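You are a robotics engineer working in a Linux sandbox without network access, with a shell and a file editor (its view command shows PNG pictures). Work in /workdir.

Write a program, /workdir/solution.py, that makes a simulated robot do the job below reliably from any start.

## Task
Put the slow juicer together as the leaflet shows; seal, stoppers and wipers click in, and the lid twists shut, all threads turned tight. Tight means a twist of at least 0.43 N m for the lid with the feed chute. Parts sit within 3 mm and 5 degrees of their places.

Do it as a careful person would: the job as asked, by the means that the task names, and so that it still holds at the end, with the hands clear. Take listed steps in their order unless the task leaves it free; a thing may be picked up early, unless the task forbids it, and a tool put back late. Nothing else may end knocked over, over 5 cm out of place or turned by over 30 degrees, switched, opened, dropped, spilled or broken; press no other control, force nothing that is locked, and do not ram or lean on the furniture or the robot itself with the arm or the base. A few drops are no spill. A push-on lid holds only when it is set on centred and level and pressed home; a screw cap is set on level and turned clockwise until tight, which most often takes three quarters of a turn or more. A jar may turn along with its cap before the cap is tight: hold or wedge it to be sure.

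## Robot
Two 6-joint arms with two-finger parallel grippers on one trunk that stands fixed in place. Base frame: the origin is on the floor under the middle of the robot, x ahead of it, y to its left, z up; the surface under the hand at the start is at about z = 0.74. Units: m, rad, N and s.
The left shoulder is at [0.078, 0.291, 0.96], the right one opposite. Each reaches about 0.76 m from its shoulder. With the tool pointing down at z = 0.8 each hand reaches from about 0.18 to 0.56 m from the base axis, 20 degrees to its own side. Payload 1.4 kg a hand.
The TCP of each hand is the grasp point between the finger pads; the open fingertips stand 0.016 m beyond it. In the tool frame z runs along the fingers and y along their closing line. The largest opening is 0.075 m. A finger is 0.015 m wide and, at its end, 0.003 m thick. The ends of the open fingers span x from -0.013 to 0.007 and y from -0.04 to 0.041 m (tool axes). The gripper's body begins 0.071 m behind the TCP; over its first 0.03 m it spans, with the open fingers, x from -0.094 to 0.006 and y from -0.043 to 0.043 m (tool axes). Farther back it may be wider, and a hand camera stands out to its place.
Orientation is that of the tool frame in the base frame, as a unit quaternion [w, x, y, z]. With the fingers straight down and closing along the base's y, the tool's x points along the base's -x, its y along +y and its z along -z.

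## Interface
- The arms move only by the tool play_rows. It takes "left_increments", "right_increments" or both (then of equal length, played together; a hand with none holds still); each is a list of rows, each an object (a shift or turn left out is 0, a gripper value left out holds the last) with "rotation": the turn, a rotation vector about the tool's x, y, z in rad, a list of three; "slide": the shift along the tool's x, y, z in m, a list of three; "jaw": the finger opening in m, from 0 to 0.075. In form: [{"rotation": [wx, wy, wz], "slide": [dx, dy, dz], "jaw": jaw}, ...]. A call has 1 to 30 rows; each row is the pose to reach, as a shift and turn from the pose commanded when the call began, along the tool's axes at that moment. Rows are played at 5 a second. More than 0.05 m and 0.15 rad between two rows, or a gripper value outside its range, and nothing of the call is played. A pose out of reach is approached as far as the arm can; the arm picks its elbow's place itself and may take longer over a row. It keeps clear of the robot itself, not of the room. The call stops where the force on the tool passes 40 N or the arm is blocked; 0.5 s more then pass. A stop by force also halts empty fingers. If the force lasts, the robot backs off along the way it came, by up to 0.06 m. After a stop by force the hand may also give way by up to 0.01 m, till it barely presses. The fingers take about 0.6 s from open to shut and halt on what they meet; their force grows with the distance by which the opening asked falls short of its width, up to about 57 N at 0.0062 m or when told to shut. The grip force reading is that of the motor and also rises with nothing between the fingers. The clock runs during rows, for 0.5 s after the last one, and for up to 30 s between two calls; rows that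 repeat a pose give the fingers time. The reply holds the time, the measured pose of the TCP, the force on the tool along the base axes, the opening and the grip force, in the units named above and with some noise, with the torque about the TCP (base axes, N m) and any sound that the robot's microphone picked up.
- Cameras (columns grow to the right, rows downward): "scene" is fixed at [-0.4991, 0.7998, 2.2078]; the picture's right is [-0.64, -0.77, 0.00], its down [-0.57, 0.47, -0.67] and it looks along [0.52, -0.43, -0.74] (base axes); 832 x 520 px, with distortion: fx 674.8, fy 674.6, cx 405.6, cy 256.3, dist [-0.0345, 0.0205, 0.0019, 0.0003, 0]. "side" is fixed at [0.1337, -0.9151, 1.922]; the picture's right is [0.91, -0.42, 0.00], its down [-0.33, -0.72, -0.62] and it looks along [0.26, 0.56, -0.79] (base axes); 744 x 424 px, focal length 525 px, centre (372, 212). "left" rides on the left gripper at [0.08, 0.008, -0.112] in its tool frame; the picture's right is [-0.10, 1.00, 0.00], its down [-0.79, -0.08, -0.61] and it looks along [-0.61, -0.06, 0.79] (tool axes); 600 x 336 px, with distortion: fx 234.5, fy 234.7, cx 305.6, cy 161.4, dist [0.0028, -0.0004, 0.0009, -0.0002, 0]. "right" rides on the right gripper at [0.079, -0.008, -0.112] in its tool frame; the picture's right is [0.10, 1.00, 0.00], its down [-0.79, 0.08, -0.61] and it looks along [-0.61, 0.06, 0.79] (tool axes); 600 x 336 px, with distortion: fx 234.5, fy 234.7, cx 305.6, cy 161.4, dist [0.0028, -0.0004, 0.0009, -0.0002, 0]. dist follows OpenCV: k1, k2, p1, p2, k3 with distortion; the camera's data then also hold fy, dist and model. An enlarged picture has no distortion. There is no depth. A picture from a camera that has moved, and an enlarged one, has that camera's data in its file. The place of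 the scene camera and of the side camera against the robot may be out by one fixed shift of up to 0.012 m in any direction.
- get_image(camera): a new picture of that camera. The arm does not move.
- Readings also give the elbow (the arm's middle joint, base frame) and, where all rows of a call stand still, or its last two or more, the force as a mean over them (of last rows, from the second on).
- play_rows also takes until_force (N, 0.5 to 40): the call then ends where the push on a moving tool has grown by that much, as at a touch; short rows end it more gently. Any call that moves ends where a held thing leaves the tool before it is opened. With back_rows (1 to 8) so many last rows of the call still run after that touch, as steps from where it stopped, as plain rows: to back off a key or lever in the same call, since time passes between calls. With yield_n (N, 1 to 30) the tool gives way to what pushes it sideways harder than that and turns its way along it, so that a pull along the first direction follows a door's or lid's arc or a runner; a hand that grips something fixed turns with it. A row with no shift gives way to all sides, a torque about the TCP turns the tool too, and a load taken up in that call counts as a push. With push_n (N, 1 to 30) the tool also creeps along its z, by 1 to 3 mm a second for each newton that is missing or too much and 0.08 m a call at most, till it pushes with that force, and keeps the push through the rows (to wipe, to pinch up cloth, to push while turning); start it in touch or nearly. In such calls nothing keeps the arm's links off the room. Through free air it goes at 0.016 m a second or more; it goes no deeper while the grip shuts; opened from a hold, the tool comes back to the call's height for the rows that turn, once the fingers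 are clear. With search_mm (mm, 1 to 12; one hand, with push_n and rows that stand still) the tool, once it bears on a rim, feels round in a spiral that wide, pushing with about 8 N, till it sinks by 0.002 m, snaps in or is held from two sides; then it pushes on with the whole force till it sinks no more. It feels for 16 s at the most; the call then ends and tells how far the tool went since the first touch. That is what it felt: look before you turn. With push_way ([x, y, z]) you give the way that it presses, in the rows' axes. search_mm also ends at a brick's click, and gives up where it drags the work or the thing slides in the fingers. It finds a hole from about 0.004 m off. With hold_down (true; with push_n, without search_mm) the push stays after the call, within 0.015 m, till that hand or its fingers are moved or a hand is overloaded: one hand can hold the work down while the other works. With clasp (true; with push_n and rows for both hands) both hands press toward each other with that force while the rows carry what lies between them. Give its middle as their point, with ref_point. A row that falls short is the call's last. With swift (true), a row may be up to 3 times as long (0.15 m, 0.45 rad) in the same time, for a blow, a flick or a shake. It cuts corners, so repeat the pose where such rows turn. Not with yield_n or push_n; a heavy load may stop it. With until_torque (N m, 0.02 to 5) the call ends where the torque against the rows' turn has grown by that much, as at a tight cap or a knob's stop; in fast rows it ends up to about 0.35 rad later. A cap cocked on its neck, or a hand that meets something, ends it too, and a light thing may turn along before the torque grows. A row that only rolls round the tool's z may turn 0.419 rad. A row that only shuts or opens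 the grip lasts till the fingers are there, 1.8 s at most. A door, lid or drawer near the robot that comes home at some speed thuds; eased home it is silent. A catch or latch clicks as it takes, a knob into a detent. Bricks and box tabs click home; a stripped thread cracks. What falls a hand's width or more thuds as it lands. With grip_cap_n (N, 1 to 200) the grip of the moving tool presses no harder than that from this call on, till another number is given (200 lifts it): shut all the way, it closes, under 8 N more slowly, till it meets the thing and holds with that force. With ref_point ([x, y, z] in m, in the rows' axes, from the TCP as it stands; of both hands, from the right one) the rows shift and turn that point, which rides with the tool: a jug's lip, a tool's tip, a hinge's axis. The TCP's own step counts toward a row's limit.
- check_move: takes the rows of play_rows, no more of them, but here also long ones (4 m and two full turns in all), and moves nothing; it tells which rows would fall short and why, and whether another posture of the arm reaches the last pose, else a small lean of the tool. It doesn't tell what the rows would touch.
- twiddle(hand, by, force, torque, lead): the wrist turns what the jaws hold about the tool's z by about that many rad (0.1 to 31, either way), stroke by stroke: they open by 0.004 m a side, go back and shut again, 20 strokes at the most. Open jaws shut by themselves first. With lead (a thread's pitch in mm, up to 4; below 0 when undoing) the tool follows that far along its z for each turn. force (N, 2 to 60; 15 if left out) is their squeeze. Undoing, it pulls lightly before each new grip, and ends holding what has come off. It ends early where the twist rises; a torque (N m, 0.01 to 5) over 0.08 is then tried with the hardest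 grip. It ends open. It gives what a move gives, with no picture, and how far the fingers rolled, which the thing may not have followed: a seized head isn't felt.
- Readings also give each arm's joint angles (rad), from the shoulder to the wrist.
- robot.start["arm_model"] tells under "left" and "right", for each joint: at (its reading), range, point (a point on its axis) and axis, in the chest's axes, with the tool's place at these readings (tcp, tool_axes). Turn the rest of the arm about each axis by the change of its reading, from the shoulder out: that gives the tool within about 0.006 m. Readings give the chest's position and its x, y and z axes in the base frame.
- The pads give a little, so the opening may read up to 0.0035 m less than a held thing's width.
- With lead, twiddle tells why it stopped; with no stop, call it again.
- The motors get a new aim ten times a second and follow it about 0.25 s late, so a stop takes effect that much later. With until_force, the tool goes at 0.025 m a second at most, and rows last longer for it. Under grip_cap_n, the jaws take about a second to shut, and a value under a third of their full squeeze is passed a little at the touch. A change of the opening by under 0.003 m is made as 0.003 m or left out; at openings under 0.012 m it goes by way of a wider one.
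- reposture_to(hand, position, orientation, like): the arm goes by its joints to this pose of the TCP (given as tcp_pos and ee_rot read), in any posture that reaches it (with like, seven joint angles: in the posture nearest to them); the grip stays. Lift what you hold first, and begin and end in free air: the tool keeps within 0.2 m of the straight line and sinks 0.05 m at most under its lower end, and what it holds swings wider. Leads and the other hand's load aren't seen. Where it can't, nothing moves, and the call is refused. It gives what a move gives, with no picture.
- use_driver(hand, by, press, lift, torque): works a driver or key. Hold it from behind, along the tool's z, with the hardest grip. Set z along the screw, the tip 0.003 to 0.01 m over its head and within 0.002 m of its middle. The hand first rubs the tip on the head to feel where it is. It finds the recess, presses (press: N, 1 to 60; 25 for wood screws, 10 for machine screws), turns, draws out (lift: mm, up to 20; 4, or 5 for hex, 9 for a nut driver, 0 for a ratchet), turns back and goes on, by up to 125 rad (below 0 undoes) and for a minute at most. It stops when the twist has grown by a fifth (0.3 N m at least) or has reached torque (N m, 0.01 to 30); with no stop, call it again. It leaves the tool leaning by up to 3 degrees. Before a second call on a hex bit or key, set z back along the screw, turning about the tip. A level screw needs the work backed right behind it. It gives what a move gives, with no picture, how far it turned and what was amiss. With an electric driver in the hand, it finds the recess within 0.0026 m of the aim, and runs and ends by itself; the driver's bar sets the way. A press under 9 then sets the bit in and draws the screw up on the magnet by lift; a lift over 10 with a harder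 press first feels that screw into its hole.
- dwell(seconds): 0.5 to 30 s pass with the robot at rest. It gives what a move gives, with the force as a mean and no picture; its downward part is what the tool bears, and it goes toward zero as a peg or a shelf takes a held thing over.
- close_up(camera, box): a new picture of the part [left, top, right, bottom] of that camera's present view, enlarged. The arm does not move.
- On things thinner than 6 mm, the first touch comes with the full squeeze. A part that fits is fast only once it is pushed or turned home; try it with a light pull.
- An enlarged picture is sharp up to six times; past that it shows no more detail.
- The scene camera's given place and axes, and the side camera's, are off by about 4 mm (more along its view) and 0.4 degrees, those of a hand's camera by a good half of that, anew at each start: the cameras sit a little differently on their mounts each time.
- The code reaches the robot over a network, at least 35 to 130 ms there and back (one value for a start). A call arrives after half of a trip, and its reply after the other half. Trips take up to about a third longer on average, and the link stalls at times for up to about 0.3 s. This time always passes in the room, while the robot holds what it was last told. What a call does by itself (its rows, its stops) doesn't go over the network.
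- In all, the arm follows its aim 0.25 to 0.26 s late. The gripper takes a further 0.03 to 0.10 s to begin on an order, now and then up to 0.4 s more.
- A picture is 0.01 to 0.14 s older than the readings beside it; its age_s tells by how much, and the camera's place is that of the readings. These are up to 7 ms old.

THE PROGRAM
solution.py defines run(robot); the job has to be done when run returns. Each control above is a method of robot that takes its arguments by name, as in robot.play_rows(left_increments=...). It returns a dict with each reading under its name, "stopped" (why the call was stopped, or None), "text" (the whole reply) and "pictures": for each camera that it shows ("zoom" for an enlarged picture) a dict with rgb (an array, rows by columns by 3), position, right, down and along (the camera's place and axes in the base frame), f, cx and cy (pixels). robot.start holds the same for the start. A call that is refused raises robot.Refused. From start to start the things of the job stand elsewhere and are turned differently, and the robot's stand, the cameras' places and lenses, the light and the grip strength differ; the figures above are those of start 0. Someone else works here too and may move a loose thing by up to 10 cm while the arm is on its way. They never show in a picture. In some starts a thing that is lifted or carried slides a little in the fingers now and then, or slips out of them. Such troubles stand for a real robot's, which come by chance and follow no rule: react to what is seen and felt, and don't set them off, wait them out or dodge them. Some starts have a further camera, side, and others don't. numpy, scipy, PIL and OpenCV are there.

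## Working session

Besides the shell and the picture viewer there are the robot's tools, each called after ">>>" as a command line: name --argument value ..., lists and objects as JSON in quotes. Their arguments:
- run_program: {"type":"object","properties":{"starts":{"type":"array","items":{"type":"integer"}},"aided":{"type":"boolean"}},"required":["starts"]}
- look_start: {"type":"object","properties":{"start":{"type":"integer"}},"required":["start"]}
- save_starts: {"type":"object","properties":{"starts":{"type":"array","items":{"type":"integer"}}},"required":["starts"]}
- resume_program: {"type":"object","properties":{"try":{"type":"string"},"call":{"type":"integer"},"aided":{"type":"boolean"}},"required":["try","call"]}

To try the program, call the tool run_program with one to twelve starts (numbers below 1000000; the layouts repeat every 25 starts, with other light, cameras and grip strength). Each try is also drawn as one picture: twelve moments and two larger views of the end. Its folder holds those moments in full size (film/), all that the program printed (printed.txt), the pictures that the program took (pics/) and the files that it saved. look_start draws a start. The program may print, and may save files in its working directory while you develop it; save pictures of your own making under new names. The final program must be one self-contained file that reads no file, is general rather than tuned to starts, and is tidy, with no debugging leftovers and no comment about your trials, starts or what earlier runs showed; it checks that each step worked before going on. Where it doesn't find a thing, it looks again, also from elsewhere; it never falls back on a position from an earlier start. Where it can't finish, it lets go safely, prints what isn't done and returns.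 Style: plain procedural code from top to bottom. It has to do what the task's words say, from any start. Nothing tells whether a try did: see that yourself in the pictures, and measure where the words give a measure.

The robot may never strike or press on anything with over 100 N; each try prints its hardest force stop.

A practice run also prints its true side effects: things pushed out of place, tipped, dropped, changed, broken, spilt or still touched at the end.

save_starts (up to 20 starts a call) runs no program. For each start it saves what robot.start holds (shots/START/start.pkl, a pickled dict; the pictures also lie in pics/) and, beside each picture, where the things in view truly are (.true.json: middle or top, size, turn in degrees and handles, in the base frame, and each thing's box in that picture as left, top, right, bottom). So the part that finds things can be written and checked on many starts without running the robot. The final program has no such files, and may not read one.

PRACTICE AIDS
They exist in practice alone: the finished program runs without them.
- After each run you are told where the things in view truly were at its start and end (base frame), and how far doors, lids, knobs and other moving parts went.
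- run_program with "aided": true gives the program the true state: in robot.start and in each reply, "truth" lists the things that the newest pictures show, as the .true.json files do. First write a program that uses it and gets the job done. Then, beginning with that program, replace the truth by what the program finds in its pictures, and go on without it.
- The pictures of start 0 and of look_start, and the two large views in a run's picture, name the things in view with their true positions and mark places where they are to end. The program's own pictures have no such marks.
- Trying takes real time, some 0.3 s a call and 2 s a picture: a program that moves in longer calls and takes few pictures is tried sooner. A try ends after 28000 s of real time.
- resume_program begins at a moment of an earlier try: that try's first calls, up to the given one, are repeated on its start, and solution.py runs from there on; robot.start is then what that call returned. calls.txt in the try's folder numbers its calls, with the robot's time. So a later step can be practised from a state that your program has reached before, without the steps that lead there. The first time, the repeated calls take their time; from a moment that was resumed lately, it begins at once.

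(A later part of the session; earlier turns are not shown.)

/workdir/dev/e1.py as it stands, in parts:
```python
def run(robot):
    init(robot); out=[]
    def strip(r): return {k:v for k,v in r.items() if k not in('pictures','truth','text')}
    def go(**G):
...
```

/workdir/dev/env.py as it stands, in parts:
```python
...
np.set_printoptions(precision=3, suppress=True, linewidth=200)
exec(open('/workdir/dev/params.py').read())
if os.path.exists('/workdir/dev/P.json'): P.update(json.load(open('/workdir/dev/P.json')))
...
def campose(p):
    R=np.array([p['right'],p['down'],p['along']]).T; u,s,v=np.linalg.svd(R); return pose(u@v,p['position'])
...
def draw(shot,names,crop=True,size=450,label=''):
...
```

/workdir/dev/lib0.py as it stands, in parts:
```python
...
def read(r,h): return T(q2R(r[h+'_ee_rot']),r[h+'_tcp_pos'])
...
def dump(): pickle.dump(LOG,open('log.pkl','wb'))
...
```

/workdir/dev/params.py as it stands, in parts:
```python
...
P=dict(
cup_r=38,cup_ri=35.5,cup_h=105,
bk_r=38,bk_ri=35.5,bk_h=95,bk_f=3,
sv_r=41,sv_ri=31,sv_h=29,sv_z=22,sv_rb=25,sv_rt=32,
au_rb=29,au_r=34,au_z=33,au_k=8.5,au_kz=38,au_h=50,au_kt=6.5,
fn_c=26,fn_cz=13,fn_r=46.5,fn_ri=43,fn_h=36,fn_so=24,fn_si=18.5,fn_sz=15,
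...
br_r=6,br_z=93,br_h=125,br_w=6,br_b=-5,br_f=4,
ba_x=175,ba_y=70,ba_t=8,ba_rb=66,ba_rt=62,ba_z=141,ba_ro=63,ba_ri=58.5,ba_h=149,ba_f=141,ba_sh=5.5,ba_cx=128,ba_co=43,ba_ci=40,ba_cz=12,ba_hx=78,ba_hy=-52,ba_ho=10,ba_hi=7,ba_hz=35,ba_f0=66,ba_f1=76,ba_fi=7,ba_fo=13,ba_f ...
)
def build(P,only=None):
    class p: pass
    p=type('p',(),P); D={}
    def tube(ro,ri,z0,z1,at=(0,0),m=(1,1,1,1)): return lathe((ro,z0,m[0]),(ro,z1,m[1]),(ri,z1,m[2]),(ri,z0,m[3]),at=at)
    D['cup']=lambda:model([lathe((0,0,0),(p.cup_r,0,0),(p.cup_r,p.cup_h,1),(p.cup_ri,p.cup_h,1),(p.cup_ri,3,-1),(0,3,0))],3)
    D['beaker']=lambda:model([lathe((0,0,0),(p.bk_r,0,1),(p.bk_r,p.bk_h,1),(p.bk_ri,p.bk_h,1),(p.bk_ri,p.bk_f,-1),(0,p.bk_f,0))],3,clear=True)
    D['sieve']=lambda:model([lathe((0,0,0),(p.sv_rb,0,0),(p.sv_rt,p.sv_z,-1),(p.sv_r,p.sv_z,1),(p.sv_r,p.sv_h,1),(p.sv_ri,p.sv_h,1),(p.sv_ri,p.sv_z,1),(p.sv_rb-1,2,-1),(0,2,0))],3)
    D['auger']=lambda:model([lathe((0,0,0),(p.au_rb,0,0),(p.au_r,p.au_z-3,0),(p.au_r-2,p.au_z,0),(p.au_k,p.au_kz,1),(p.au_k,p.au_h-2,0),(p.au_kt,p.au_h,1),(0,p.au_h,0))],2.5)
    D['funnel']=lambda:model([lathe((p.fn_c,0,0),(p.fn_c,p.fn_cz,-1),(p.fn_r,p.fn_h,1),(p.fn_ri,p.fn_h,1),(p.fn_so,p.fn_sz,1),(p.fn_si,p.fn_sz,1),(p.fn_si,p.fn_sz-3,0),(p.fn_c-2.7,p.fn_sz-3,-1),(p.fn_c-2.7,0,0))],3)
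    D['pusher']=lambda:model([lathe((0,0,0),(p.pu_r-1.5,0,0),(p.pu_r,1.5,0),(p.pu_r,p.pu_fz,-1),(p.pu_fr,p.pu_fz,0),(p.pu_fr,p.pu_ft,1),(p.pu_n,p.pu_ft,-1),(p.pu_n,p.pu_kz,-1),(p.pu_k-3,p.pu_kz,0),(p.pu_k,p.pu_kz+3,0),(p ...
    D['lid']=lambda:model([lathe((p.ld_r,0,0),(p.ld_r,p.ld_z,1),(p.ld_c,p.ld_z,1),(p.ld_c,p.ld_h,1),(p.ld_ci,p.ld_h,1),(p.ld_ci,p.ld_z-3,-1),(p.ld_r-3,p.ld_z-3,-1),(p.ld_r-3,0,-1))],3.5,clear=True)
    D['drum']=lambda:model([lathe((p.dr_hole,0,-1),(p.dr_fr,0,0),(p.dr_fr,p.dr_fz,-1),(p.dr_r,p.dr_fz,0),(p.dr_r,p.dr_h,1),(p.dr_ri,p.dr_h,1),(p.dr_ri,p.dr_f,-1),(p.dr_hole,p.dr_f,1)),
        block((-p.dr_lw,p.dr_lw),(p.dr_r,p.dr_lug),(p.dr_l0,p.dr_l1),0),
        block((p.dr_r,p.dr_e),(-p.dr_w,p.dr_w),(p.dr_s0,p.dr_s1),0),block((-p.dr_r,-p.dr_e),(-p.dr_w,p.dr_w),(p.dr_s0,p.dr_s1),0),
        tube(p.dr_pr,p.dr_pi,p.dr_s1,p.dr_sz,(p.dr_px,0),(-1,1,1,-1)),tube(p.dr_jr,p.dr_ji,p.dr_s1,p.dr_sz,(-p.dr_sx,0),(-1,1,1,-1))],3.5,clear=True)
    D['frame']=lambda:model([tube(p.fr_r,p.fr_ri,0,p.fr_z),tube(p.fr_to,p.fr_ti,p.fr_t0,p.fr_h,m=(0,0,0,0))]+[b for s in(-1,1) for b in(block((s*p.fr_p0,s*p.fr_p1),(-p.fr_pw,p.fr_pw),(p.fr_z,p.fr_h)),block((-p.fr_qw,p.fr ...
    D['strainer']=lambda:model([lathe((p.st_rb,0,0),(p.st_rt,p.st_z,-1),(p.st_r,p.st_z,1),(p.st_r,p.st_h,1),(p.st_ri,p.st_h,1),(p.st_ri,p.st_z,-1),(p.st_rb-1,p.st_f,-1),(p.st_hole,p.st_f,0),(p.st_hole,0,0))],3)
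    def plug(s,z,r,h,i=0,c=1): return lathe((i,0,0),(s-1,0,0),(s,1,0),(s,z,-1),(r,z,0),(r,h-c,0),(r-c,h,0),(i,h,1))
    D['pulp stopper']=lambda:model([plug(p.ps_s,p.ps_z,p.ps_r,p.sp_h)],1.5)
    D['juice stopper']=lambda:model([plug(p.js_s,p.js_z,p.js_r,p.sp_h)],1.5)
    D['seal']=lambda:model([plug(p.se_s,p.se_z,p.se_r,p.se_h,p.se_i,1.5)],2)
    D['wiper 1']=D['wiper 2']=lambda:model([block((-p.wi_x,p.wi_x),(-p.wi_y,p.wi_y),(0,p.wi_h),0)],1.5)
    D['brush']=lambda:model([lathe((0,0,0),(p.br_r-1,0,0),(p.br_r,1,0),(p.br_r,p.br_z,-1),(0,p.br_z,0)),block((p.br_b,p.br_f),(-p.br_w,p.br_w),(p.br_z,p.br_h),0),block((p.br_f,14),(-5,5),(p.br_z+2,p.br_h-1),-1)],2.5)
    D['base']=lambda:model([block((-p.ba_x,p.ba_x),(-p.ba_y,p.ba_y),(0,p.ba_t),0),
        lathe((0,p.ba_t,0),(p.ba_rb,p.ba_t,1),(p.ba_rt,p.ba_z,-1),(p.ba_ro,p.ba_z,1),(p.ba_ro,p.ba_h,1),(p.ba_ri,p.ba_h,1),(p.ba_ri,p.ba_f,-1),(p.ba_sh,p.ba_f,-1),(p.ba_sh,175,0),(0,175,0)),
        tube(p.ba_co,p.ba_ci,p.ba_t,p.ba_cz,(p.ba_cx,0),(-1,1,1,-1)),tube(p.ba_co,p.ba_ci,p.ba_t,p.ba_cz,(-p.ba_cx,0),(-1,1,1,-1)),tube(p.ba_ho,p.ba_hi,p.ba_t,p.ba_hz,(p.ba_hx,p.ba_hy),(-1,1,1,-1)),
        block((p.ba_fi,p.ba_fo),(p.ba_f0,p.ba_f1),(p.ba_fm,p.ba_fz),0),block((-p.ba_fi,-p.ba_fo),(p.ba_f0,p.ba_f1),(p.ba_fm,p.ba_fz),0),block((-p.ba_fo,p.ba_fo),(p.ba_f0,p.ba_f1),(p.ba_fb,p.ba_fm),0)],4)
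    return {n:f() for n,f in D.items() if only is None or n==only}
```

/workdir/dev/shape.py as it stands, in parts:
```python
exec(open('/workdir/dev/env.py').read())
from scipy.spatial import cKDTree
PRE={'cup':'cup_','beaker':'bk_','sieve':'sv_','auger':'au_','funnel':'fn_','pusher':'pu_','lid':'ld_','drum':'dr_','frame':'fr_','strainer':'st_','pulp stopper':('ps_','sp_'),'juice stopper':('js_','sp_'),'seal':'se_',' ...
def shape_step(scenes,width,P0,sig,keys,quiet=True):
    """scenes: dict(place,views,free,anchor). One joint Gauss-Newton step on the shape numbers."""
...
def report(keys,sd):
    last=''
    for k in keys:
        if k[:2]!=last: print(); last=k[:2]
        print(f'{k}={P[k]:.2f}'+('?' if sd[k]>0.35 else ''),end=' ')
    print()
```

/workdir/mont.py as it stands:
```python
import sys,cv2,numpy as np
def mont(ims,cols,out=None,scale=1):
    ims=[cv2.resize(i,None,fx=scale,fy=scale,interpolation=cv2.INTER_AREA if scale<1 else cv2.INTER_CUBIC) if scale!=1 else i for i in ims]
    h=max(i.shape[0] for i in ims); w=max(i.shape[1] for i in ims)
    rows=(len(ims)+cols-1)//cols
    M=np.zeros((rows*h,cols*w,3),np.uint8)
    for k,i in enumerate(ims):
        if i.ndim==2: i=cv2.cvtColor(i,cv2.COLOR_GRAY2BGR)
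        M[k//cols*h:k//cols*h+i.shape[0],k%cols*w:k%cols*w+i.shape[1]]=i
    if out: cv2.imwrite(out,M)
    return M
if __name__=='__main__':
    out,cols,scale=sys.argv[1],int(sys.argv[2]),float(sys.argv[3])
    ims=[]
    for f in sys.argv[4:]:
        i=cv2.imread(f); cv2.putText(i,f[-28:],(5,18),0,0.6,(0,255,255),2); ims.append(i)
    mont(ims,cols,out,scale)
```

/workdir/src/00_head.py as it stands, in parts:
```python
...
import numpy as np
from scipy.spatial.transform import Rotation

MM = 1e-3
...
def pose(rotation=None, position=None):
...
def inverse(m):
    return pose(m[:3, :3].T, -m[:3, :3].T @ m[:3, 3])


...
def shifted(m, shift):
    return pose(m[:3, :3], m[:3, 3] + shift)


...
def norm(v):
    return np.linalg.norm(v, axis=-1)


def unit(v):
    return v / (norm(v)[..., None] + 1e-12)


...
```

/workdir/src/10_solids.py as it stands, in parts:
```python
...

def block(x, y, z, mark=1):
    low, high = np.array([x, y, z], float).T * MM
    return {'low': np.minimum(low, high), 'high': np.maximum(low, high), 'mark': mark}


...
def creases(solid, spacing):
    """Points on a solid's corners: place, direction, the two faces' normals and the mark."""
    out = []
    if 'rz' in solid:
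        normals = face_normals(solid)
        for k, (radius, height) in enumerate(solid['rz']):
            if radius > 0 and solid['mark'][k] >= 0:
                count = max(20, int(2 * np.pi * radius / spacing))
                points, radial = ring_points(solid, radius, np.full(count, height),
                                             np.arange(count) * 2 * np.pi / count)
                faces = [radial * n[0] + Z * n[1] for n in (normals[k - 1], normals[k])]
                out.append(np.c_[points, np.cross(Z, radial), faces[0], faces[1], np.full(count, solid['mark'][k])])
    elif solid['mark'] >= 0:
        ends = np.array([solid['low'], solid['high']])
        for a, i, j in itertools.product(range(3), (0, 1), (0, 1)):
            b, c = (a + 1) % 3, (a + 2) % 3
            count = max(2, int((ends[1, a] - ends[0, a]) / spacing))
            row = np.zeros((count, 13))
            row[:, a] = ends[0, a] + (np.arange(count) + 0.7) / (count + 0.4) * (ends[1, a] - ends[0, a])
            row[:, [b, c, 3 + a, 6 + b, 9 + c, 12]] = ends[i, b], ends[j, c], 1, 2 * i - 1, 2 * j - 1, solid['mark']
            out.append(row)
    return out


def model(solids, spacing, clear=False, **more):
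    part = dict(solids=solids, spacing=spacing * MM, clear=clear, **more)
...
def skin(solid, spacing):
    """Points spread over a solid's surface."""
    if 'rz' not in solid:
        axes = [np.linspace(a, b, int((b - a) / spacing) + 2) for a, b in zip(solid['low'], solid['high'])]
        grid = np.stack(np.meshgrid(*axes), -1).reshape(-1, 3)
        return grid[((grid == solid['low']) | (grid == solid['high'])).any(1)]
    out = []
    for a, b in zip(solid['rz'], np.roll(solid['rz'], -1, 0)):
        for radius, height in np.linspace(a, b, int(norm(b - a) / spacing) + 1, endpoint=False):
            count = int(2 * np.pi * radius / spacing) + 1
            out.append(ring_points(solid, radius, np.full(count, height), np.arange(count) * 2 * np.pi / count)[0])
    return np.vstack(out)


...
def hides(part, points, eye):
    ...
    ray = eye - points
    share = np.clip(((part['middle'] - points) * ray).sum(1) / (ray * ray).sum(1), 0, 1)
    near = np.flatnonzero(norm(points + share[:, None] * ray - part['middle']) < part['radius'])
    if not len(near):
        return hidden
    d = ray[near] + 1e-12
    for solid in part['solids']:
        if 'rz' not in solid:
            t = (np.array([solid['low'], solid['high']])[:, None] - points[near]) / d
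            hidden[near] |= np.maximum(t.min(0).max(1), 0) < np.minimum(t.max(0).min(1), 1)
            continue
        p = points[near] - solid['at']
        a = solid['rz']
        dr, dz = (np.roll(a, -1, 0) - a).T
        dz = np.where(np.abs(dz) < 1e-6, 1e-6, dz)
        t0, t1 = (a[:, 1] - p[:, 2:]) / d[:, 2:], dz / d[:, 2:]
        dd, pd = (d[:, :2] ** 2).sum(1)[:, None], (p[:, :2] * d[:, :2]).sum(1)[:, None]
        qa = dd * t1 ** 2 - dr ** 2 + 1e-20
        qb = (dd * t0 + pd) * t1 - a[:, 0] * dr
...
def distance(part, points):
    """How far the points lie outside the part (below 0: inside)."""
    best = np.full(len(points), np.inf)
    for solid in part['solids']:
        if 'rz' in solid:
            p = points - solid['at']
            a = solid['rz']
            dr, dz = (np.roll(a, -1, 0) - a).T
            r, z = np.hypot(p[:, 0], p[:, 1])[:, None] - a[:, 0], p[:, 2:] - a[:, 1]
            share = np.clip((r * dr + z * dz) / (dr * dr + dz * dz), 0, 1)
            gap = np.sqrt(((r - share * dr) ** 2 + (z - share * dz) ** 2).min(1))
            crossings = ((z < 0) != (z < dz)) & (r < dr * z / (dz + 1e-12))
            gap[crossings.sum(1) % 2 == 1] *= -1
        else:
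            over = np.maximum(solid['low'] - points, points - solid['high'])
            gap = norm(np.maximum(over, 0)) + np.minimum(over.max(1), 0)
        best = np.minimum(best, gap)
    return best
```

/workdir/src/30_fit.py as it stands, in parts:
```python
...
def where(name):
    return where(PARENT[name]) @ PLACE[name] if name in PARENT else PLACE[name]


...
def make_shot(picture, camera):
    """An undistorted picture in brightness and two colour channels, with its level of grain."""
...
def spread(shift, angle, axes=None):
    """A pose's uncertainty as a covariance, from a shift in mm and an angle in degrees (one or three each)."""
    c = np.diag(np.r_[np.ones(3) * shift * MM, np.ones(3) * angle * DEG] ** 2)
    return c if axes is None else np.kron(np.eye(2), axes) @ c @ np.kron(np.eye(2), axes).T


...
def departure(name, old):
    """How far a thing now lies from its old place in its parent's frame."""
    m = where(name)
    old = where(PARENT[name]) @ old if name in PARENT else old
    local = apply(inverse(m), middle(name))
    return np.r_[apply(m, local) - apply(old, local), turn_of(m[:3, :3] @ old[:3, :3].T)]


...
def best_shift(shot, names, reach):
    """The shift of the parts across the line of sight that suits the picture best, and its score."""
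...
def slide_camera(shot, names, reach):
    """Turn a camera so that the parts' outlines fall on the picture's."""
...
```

View /workdir/v/a.png

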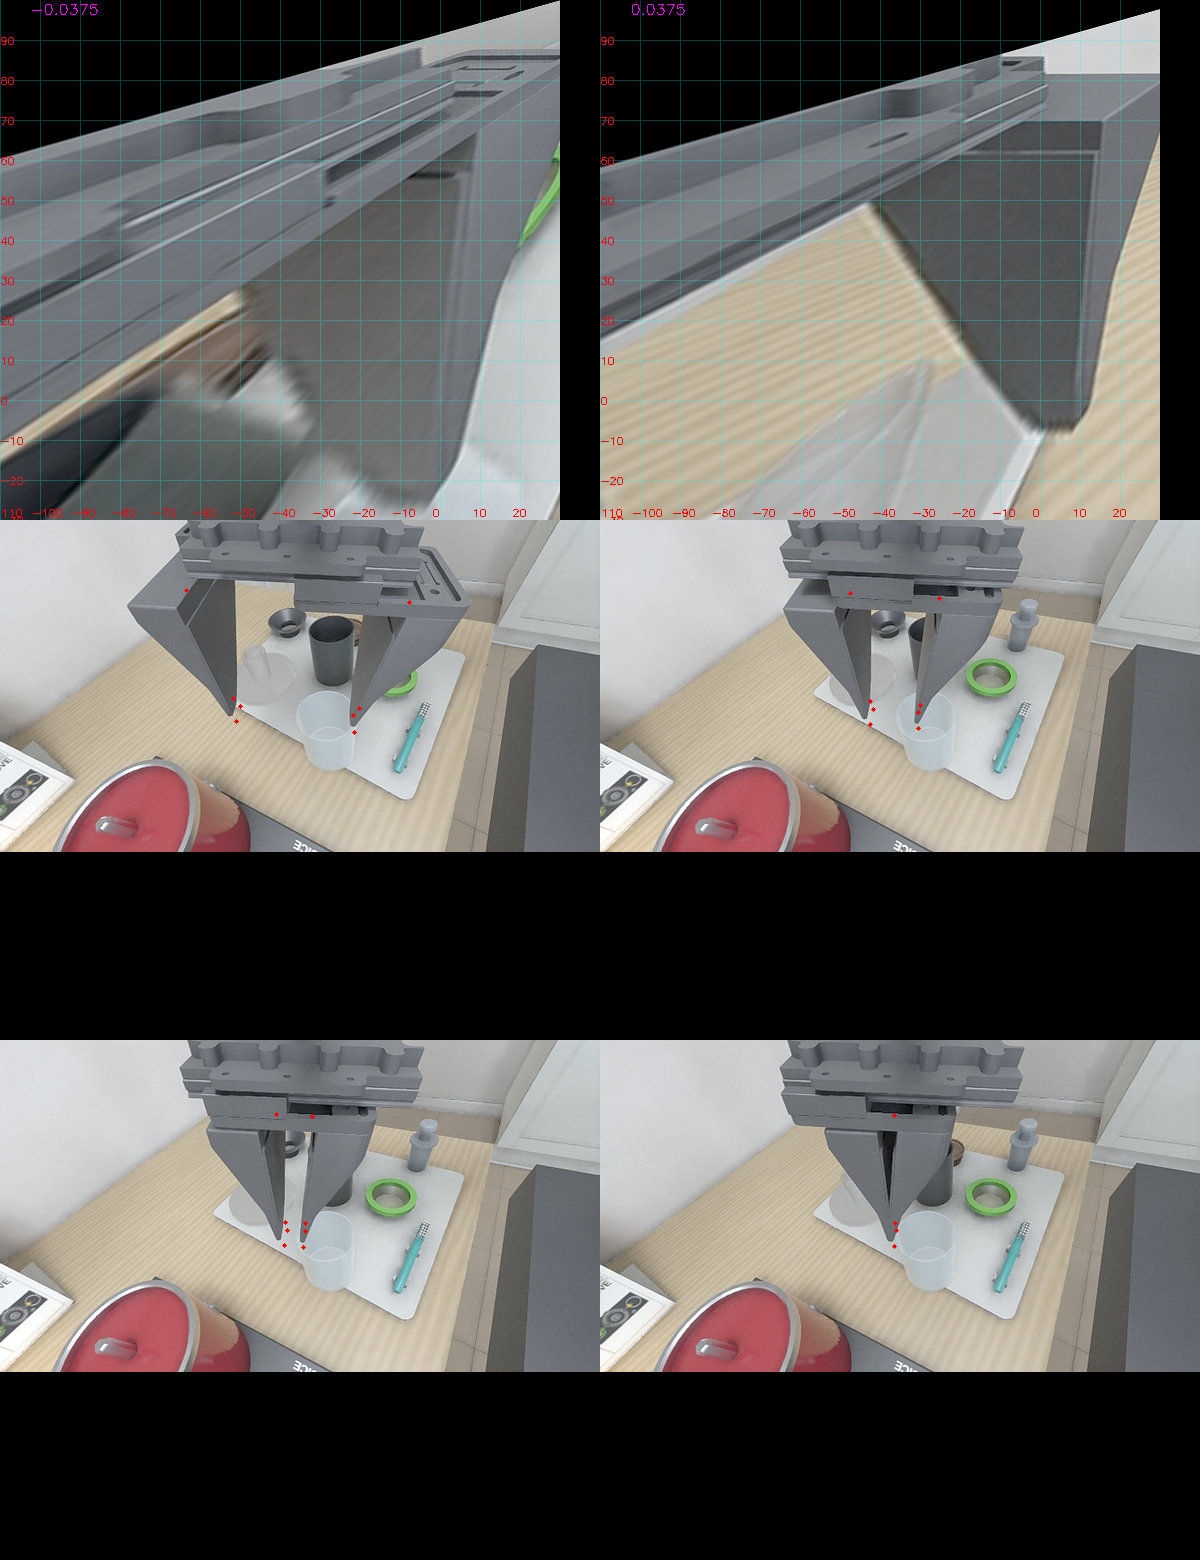

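```bash
cd /workdir; python3 - <<'E'
s=open('src/10_solids.py').read()
s=s.replace('''def block(x, y, z, mark=1):
    low, high = np.array([x, y, z], float).T * MM
    return {'low': np.minimum(low, high), 'high': np.maximum(low, high), 'mark': mark}
''','''def convex(corners, mark=0):
    """The convex solid round some corners, with its faces' planes and its edges."""
    corners = np.array(list(corners), float) * MM
    hull = ConvexHull(corners)
    planes = hull.equations
    edges = [(*corners[np.delete(hull.simplices[i], k)], planes[i, :3], planes[j, :3])
             for (i, k), j in np.ndenumerate(hull.neighbors) if i < j and planes[i, :3] @ planes[j, :3] < 0.97]
    return {'planes': np.unique(planes.round(7), axis=0), 'edges': edges, 'faces': corners[hull.simplices],
            'mark': mark}


def block(x, y, z, mark=0):
    return convex(itertools.product(x, y, z), mark)
''')
a=s.index("    elif solid['mark'] >= 0:\n        ends"); b=s.index("    return out\n\n\ndef model")
s=s[:a]+'''    elif solid['mark'] >= 0:
        for a, b, one, other in solid['edges']:
            count = max(2, int(norm(b - a) / spacing))
            points = a + (np.arange(count)[:, None] + 0.7) / (count + 0.4) * (b - a)
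            out.append(np.c_[points, np.tile([*unit(b - a), *one, *other, solid['mark']], (count, 1))])
'''+s[b:]
a=s.index("    if 'rz' not in solid:\n        axes"); b=s.index("    for a, b in zip(solid['rz'], np.roll(solid['rz'], -1, 0)):\n        for radius")
s=s[:a]+'''    out = []
    if 'rz' not in solid:
        for face in solid['faces']:
            count = int(norm(face - np.roll(face, 1, 0)).max() / spacing * 1.5) + 1
            out += [np.array([i, j, count - i - j]) @ face / count
                    for i in range(count + 1) for j in range(count + 1 - i)]
        points = np.vstack([solid['faces'].reshape(-1, 3), out])
        return points[np.unique((points / spacing).round(), axis=0, return_index=True)[1]]
'''+s[b:]
s=s.replace('''            t = (np.array([solid['low'], solid['high']])[:, None] - points[near]) / d
            hidden[near] |= np.maximum(t.min(0).max(1), 0) < np.minimum(t.max(0).min(1), 1)
''','''            rate = d @ solid['planes'][:, :3].T
            t = -(points[near] @ solid['planes'][:, :3].T + solid['planes'][:, 3]) / rate
            hidden[near] |= np.where(rate < 0, t, 0).max(1).clip(0) < np.where(rate > 0, t, 1).min(1).clip(max=1)
''')
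s=s.replace('''            over = np.maximum(solid['low'] - points, points - solid['high'])
            gap = norm(np.maximum(over, 0)) + np.minimum(over.max(1), 0)
''','''            gap = (points @ solid['planes'][:, :3].T + solid['planes'][:, 3]).max(1)
''')
open('src/10_solids.py','w').write(s)
s=open('src/00_head.py').read()
s=s.replace("from scipy.spatial.transform","from scipy.spatial import ConvexHull\nfrom scipy.spatial.transform")
open('src/00_head.py','w').write(s)
s=open('dev/params.py').read()
s=s.replace("(p.fr_z,p.fr_h)),","(p.fr_z,p.fr_h),1),")
s=s.replace("ba_fm=140,\n","ba_fm=140,\nfi_z=16,fi_a=-5,fi_b=6,fi_t=2,fi_ma=-28,fi_mb=8,fi_mt=8,fi_na=-46,fi_nb=9,fi_nt=15,fi_rb=10,fi_rt=21,fi_rz=-54,fi_rz2=-62,\n")
s=s.replace("    return {n:f()","""    def finger(s):
        L=[(p.fi_z,p.fi_a,p.fi_b,p.fi_t),(-14,p.fi_ma,p.fi_mb,p.fi_mt),(-34,p.fi_na,p.fi_nb,p.fi_nt),(p.fi_rz,-92,p.fi_rb,p.fi_rt),(p.fi_rz2,-92,p.fi_rb,p.fi_rt)]
        return model([convex([(x,s*y,z) for z,a,b,t in pair for x in(a,b) for y in(0,t)]) for pair in zip(L,L[1:])],2)
    D['finger+']=lambda:finger(1); D['finger-']=lambda:finger(-1)
    return {n:f()""")
open('dev/params.py','w').write(s)
E
cat > /tmp/a.py <<'E'
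exec(open('/workdir/dev/shape.py').read())
st,out,own=pickle.load(open('runs/010_start13/hand.pkl','rb'))
def rd(r,h): q=r[h+'_ee_rot']; return pose(Rotation.from_quat([*q[1:],q[0]]).as_matrix(),r[h+'_tcp_pos'])
ims=[]
for r,p,z in own[:1]+own[2:3]:
    w=r['right_opening']; PLACE.clear(); PLACE['cam']=inverse(rd(r,'right'))@campose(z); PLACE['cam'][2,3]+=1
    PLACE['finger+']=pose(None,[0,w/2,1]); PLACE['finger-']=pose(None,[0,-w/2,1])
    sh=make_shot(z,'cam'); ims.append(draw(sh,['finger+','finger-'],size=700))
mont(ims,2,'v/a.png')
E
python3 /tmp/a.py
```

```text
(no output)
```

View /workdir/v/a.png

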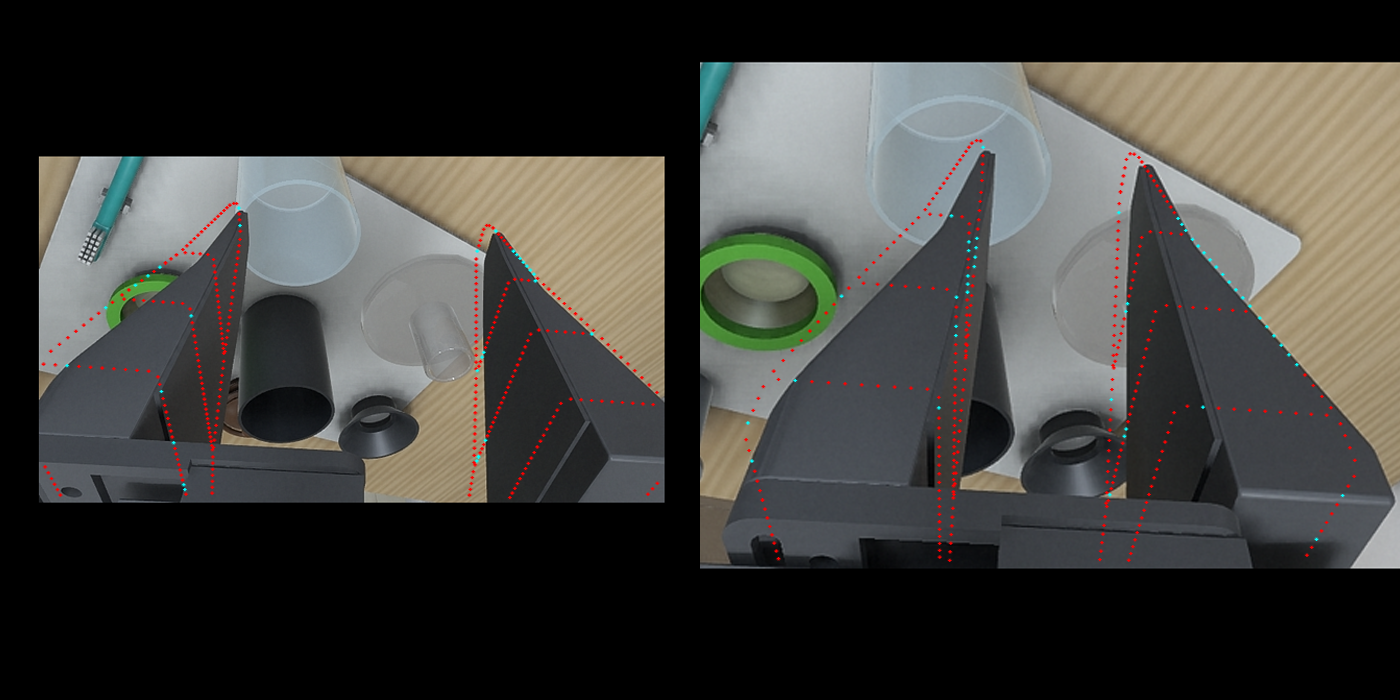

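```bash
cd /workdir; python3 - <<'E'
s=open('dev/params.py').read()
s=s.replace("        return model([convex([(x,s*y,z) for z,a,b,t in pair for x in(a,b) for y in(0,t)]) for pair in zip(L,L[1:])],2)\n","        m=model([convex([(x,s*y,z) for z,a,b,t in pair for x in(a,b) for y in(0,t)]) for pair in zip(L,L[1:])],2)\n        c=m['creases']; m['creases']=c[((abs(c[:,5])>0.5)|(c[:,2]>0.005))&(c[:,2]>-0.052)&(c[:,0]>-0.04)]; return m\n")
s=s.replace("(-14,p.fi_ma","(p.fi_mz,p.fi_ma").replace("fi_z=16,","fi_z=14,fi_mz=-14,")
open('dev/params.py','w').write(s)
s=open('dev/shape.py').read()
s=s.replace("'finger':'fi_'","'finger+':'fi_','finger-':'fi_'")
open('dev/shape.py','w').write(s)
s=open('dev/env.py').read()
s+='''def rd(r,h): q=r[h+'_ee_rot']; return pose(Rotation.from_quat([*q[1:],q[0]]).as_matrix(),r[h+'_tcp_pos'])
def saveP(): json.dump(P,open('/workdir/dev/P.json','w'))
'''
open('dev/env.py','w').write(s)
E
cat > /tmp/a.py <<'E'
exec(open('/workdir/dev/shape.py').read())
st,out,own=pickle.load(open('runs/010_start13/hand.pkl','rb'))
F=['finger+','finger-']; scenes=[]
def add(M,w,z,own=True):
    PLACE.clear(); PLACE['cam']=inverse(M)@campose(z); PLACE['cam'][2,3]+=1
    PLACE['finger+']=pose(None,[0,w/2,1]); PLACE['finger-']=pose(None,[0,-w/2,1])
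    sh=make_shot(z,'cam'); anchor=dict(PLACE); free={'cam':spread(2.5,0.25) if own else spread(1000,4)}
    if own:
        d,sc=best_shift(sh,F,0.006); PLACE['cam']=shifted(PLACE['cam'],-d)
    else: slide_camera(sh,F,0.03); anchor=dict(PLACE)
    views=[(sh,n) for n in F]; fit(views,free,(2,1),anchor)
    scenes.append(dict(place=dict(PLACE),views=views,free=free,anchor=anchor,sh=sh,own=own))
for r,p,z in own[:4]: add(rd(r,'right'),r['right_opening'],z)
for s in(1,2,5,7,11,14):
    d=pickle.load(open(f'runs/009_start{s}/survey.pkl','rb'))
    for k,h,zs,r in d['hand']:
        if k==3: add(rd(r,h),0.075,zs[2])
for s in range(20):
    if s in(1,2,5,7,11,14): continue
    r=pickle.load(open(f'shots/{s}/start.pkl','rb'))
    for h in('left','right'): add(rd(r,h),0.075,r['pictures'][h])
for w,roll,r,ps in out:
    for c in('scene','side'):
        if roll in(-100,-55,-10): add(rd(r,'right'),w,ps[c],False)
keys=[k for k in P if k.startswith('fi_') and k not in('fi_rz2',)]; P0=dict(P)
for width in(1,1,0.7,0.7,0.5,0.5,0.3,0.3,0,0,0,0):
    su,sd=shape_step(scenes,width,P0,{},keys); print(round(su,3),end=' ')
report(keys,sd); saveP()
D=[]; ims=[]
for i,sc in enumerate(scenes):
    PLACE.clear(); PLACE.update(sc['place'])
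    if sc['own']: D.append(departure('cam',sc['anchor']['cam'])*[1000,1000,1000,57,57,57])
    if i in(0,2,5,8,20,21,44,46,47,49,53,55): ims.append(draw(sc['sh'],F,size=380))
D=np.array(D); print(D[:4]); print(D[4:].mean(0),D[4:].std(0))
mont(ims,4,'v/a.png')
E
time python3 /tmp/a.py
```

```text
0.749 0.797 0.788 0.791 0.771 0.78 0.758 0.762 0.76 0.761 0.764 0.765 
fi_z=14.57? fi_mz=-14.23? fi_a=-6.47? fi_b=5.69 fi_t=2.74 fi_ma=-27.64? fi_mb=7.03? fi_mt=6.91 fi_na=-39.34? fi_nb=8.43? fi_nt=13.59 fi_rb=8.86? fi_rt=21.38? fi_rz=-53.87? 
[[ 2.09  -2.835 -0.052  0.024 -0.282 -0.068]
 [ 0.704 -2.547 -0.085  0.148  0.181 -0.063]
 [-0.505 -1.897  0.495  0.212  0.514  0.103]
 [-1.625 -0.157  0.24   0.493  0.844  0.919]]
[-0.111 -0.189 -0.015 -0.066 -0.036  0.003] [1.788 1.536 2.373 0.136 0.138 0.121]
real	0m29.971s
user	0m30.350s
sys	0m0.566s
```

View /workdir/v/a.png

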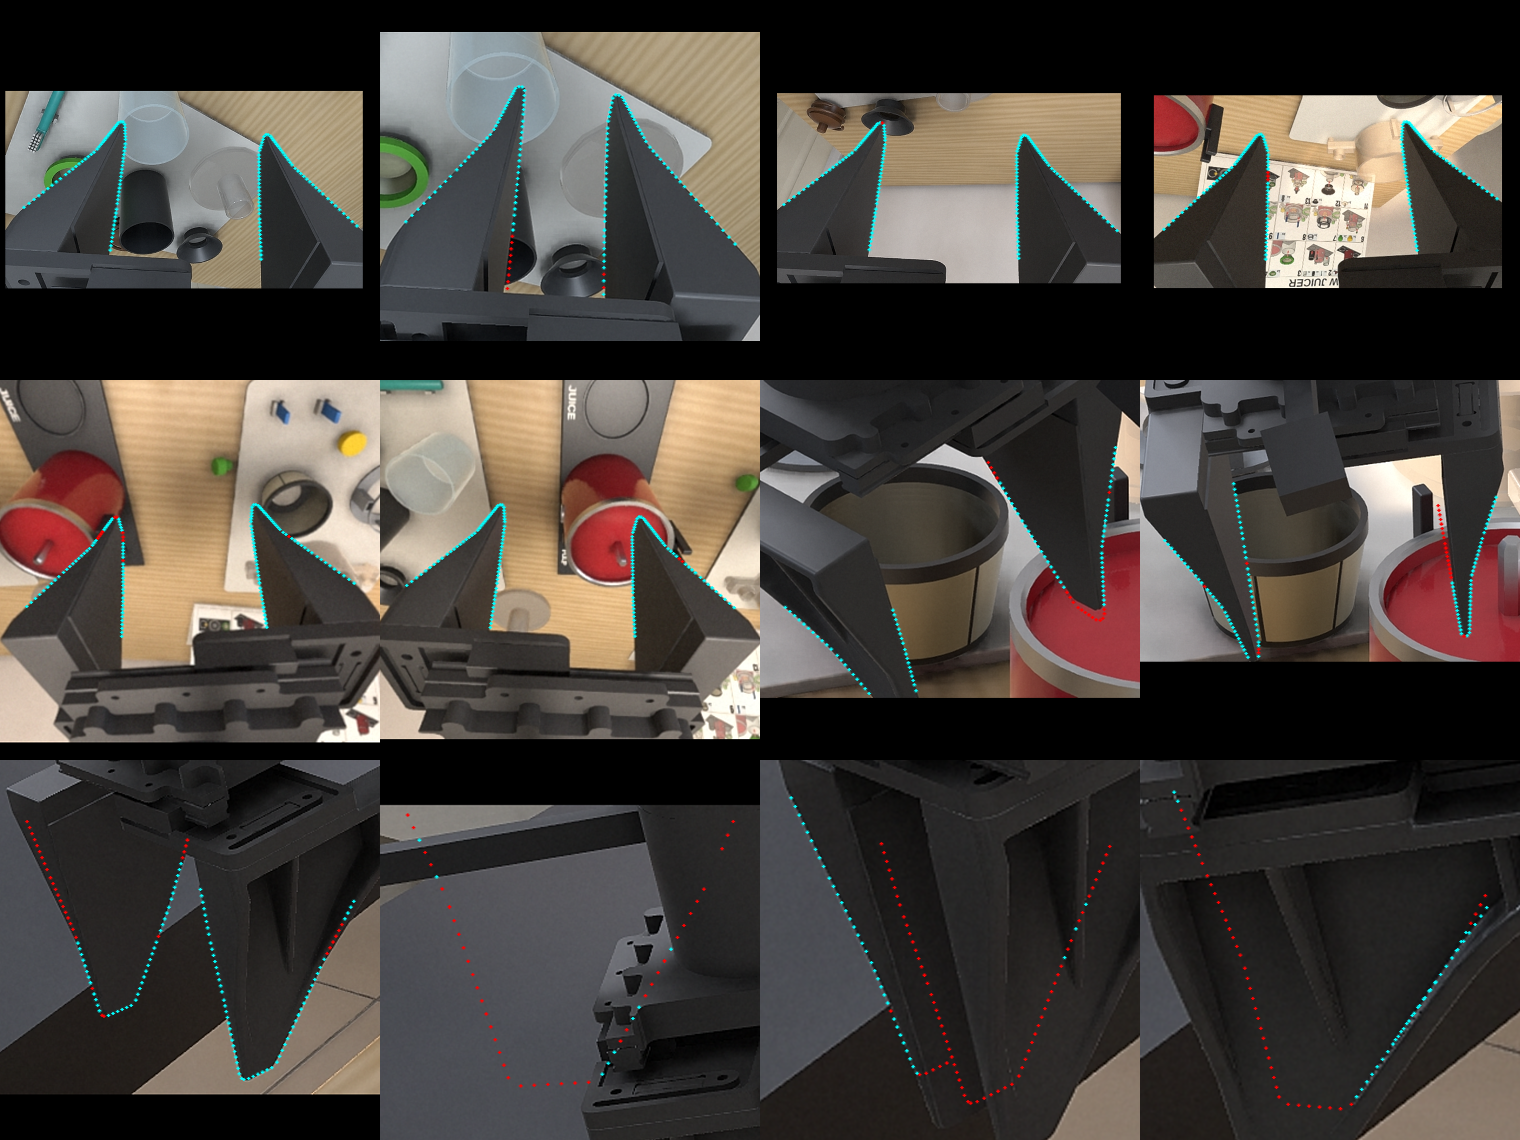

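```bash
cd /workdir; python3 - <<'E'
s=open('dev/params.py').read()
s=s.replace("for y in(0,t)])","for y in(p.fi_o+p.fi_s*(14-z)/70,t)])").replace("fi_z=14,","fi_z=14,fi_o=0,fi_s=0,")
open('dev/params.py','w').write(s)
s=open('/tmp/a.py').read()
s=s.replace("fit(views,free,(2,1),anchor)\n","su,_=fit(views,free,(2,1),anchor)\n    if not own and (su[:,0]*su[:,1]).sum()/max(1,su[:,1].sum())<0.55: return\n")
s=s.replace("for r,p,z in own[:4]: add(rd(r,'right'),r['right_opening'],z)","for r,p,z in own[:3]*3: add(rd(r,'right'),r['right_opening'],z)")
s=s.replace("for width in(1,1,0.7,0.7,0.5,0.5,0.3,0.3,0,0,0,0):\n","for width in(1,1,0.7,0.7,0.5,0.5,0.3,0.3,0,0,0,0,0,0,0,0):\n    m=np.mean([sc['place']['cam'] for sc in scenes[:9]],0); m=pose(scenes[0]['anchor']['cam'][:3,:3],m[:3,3])\n    for sc in scenes[:9]: sc['anchor']['cam']=m; sc['free']={'cam':spread(0.2,0.1)}\n")
s=s.replace("if i in(0,2,5,8,20,21,44,46,47,49,53,55)","if i in(0,2,12) or not sc['own']").replace("D[4:]","D[9:]")
open('/tmp/a.py','w').write(s)
E
time python3 /tmp/a.py
```

```text
0.871 0.864 0.846 0.857 0.844 0.856 0.843 0.847 0.847 0.847 0.847 0.847 0.847 0.847 0.847 0.847 
fi_z=13.79 fi_o=-0.31 fi_s=2.94 fi_mz=-12.91 fi_a=-5.76 fi_b=6.23 fi_t=2.67 fi_ma=-30.59 fi_mb=6.33 fi_mt=7.28 fi_na=-46.35? fi_nb=6.50 fi_nt=15.93 fi_rb=6.50 fi_rt=23.64? fi_rz=-52.94? 
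[[ 0.192 -0.033 -0.049 -0.103 -0.056  0.073]
 [ 0.039  0.005 -0.004 -0.09  -0.032  0.071]
 [-0.06   0.019  0.073 -0.094 -0.037  0.081]
 [ 0.192 -0.033 -0.049 -0.103 -0.056  0.073]]
[-0.154 -0.178 -0.038 -0.069  0.085  0.013] [1.869 1.558 2.387 0.108 0.14  0.1  ]
real	0m43.450s
user	0m44.016s
sys	0m0.357s
```

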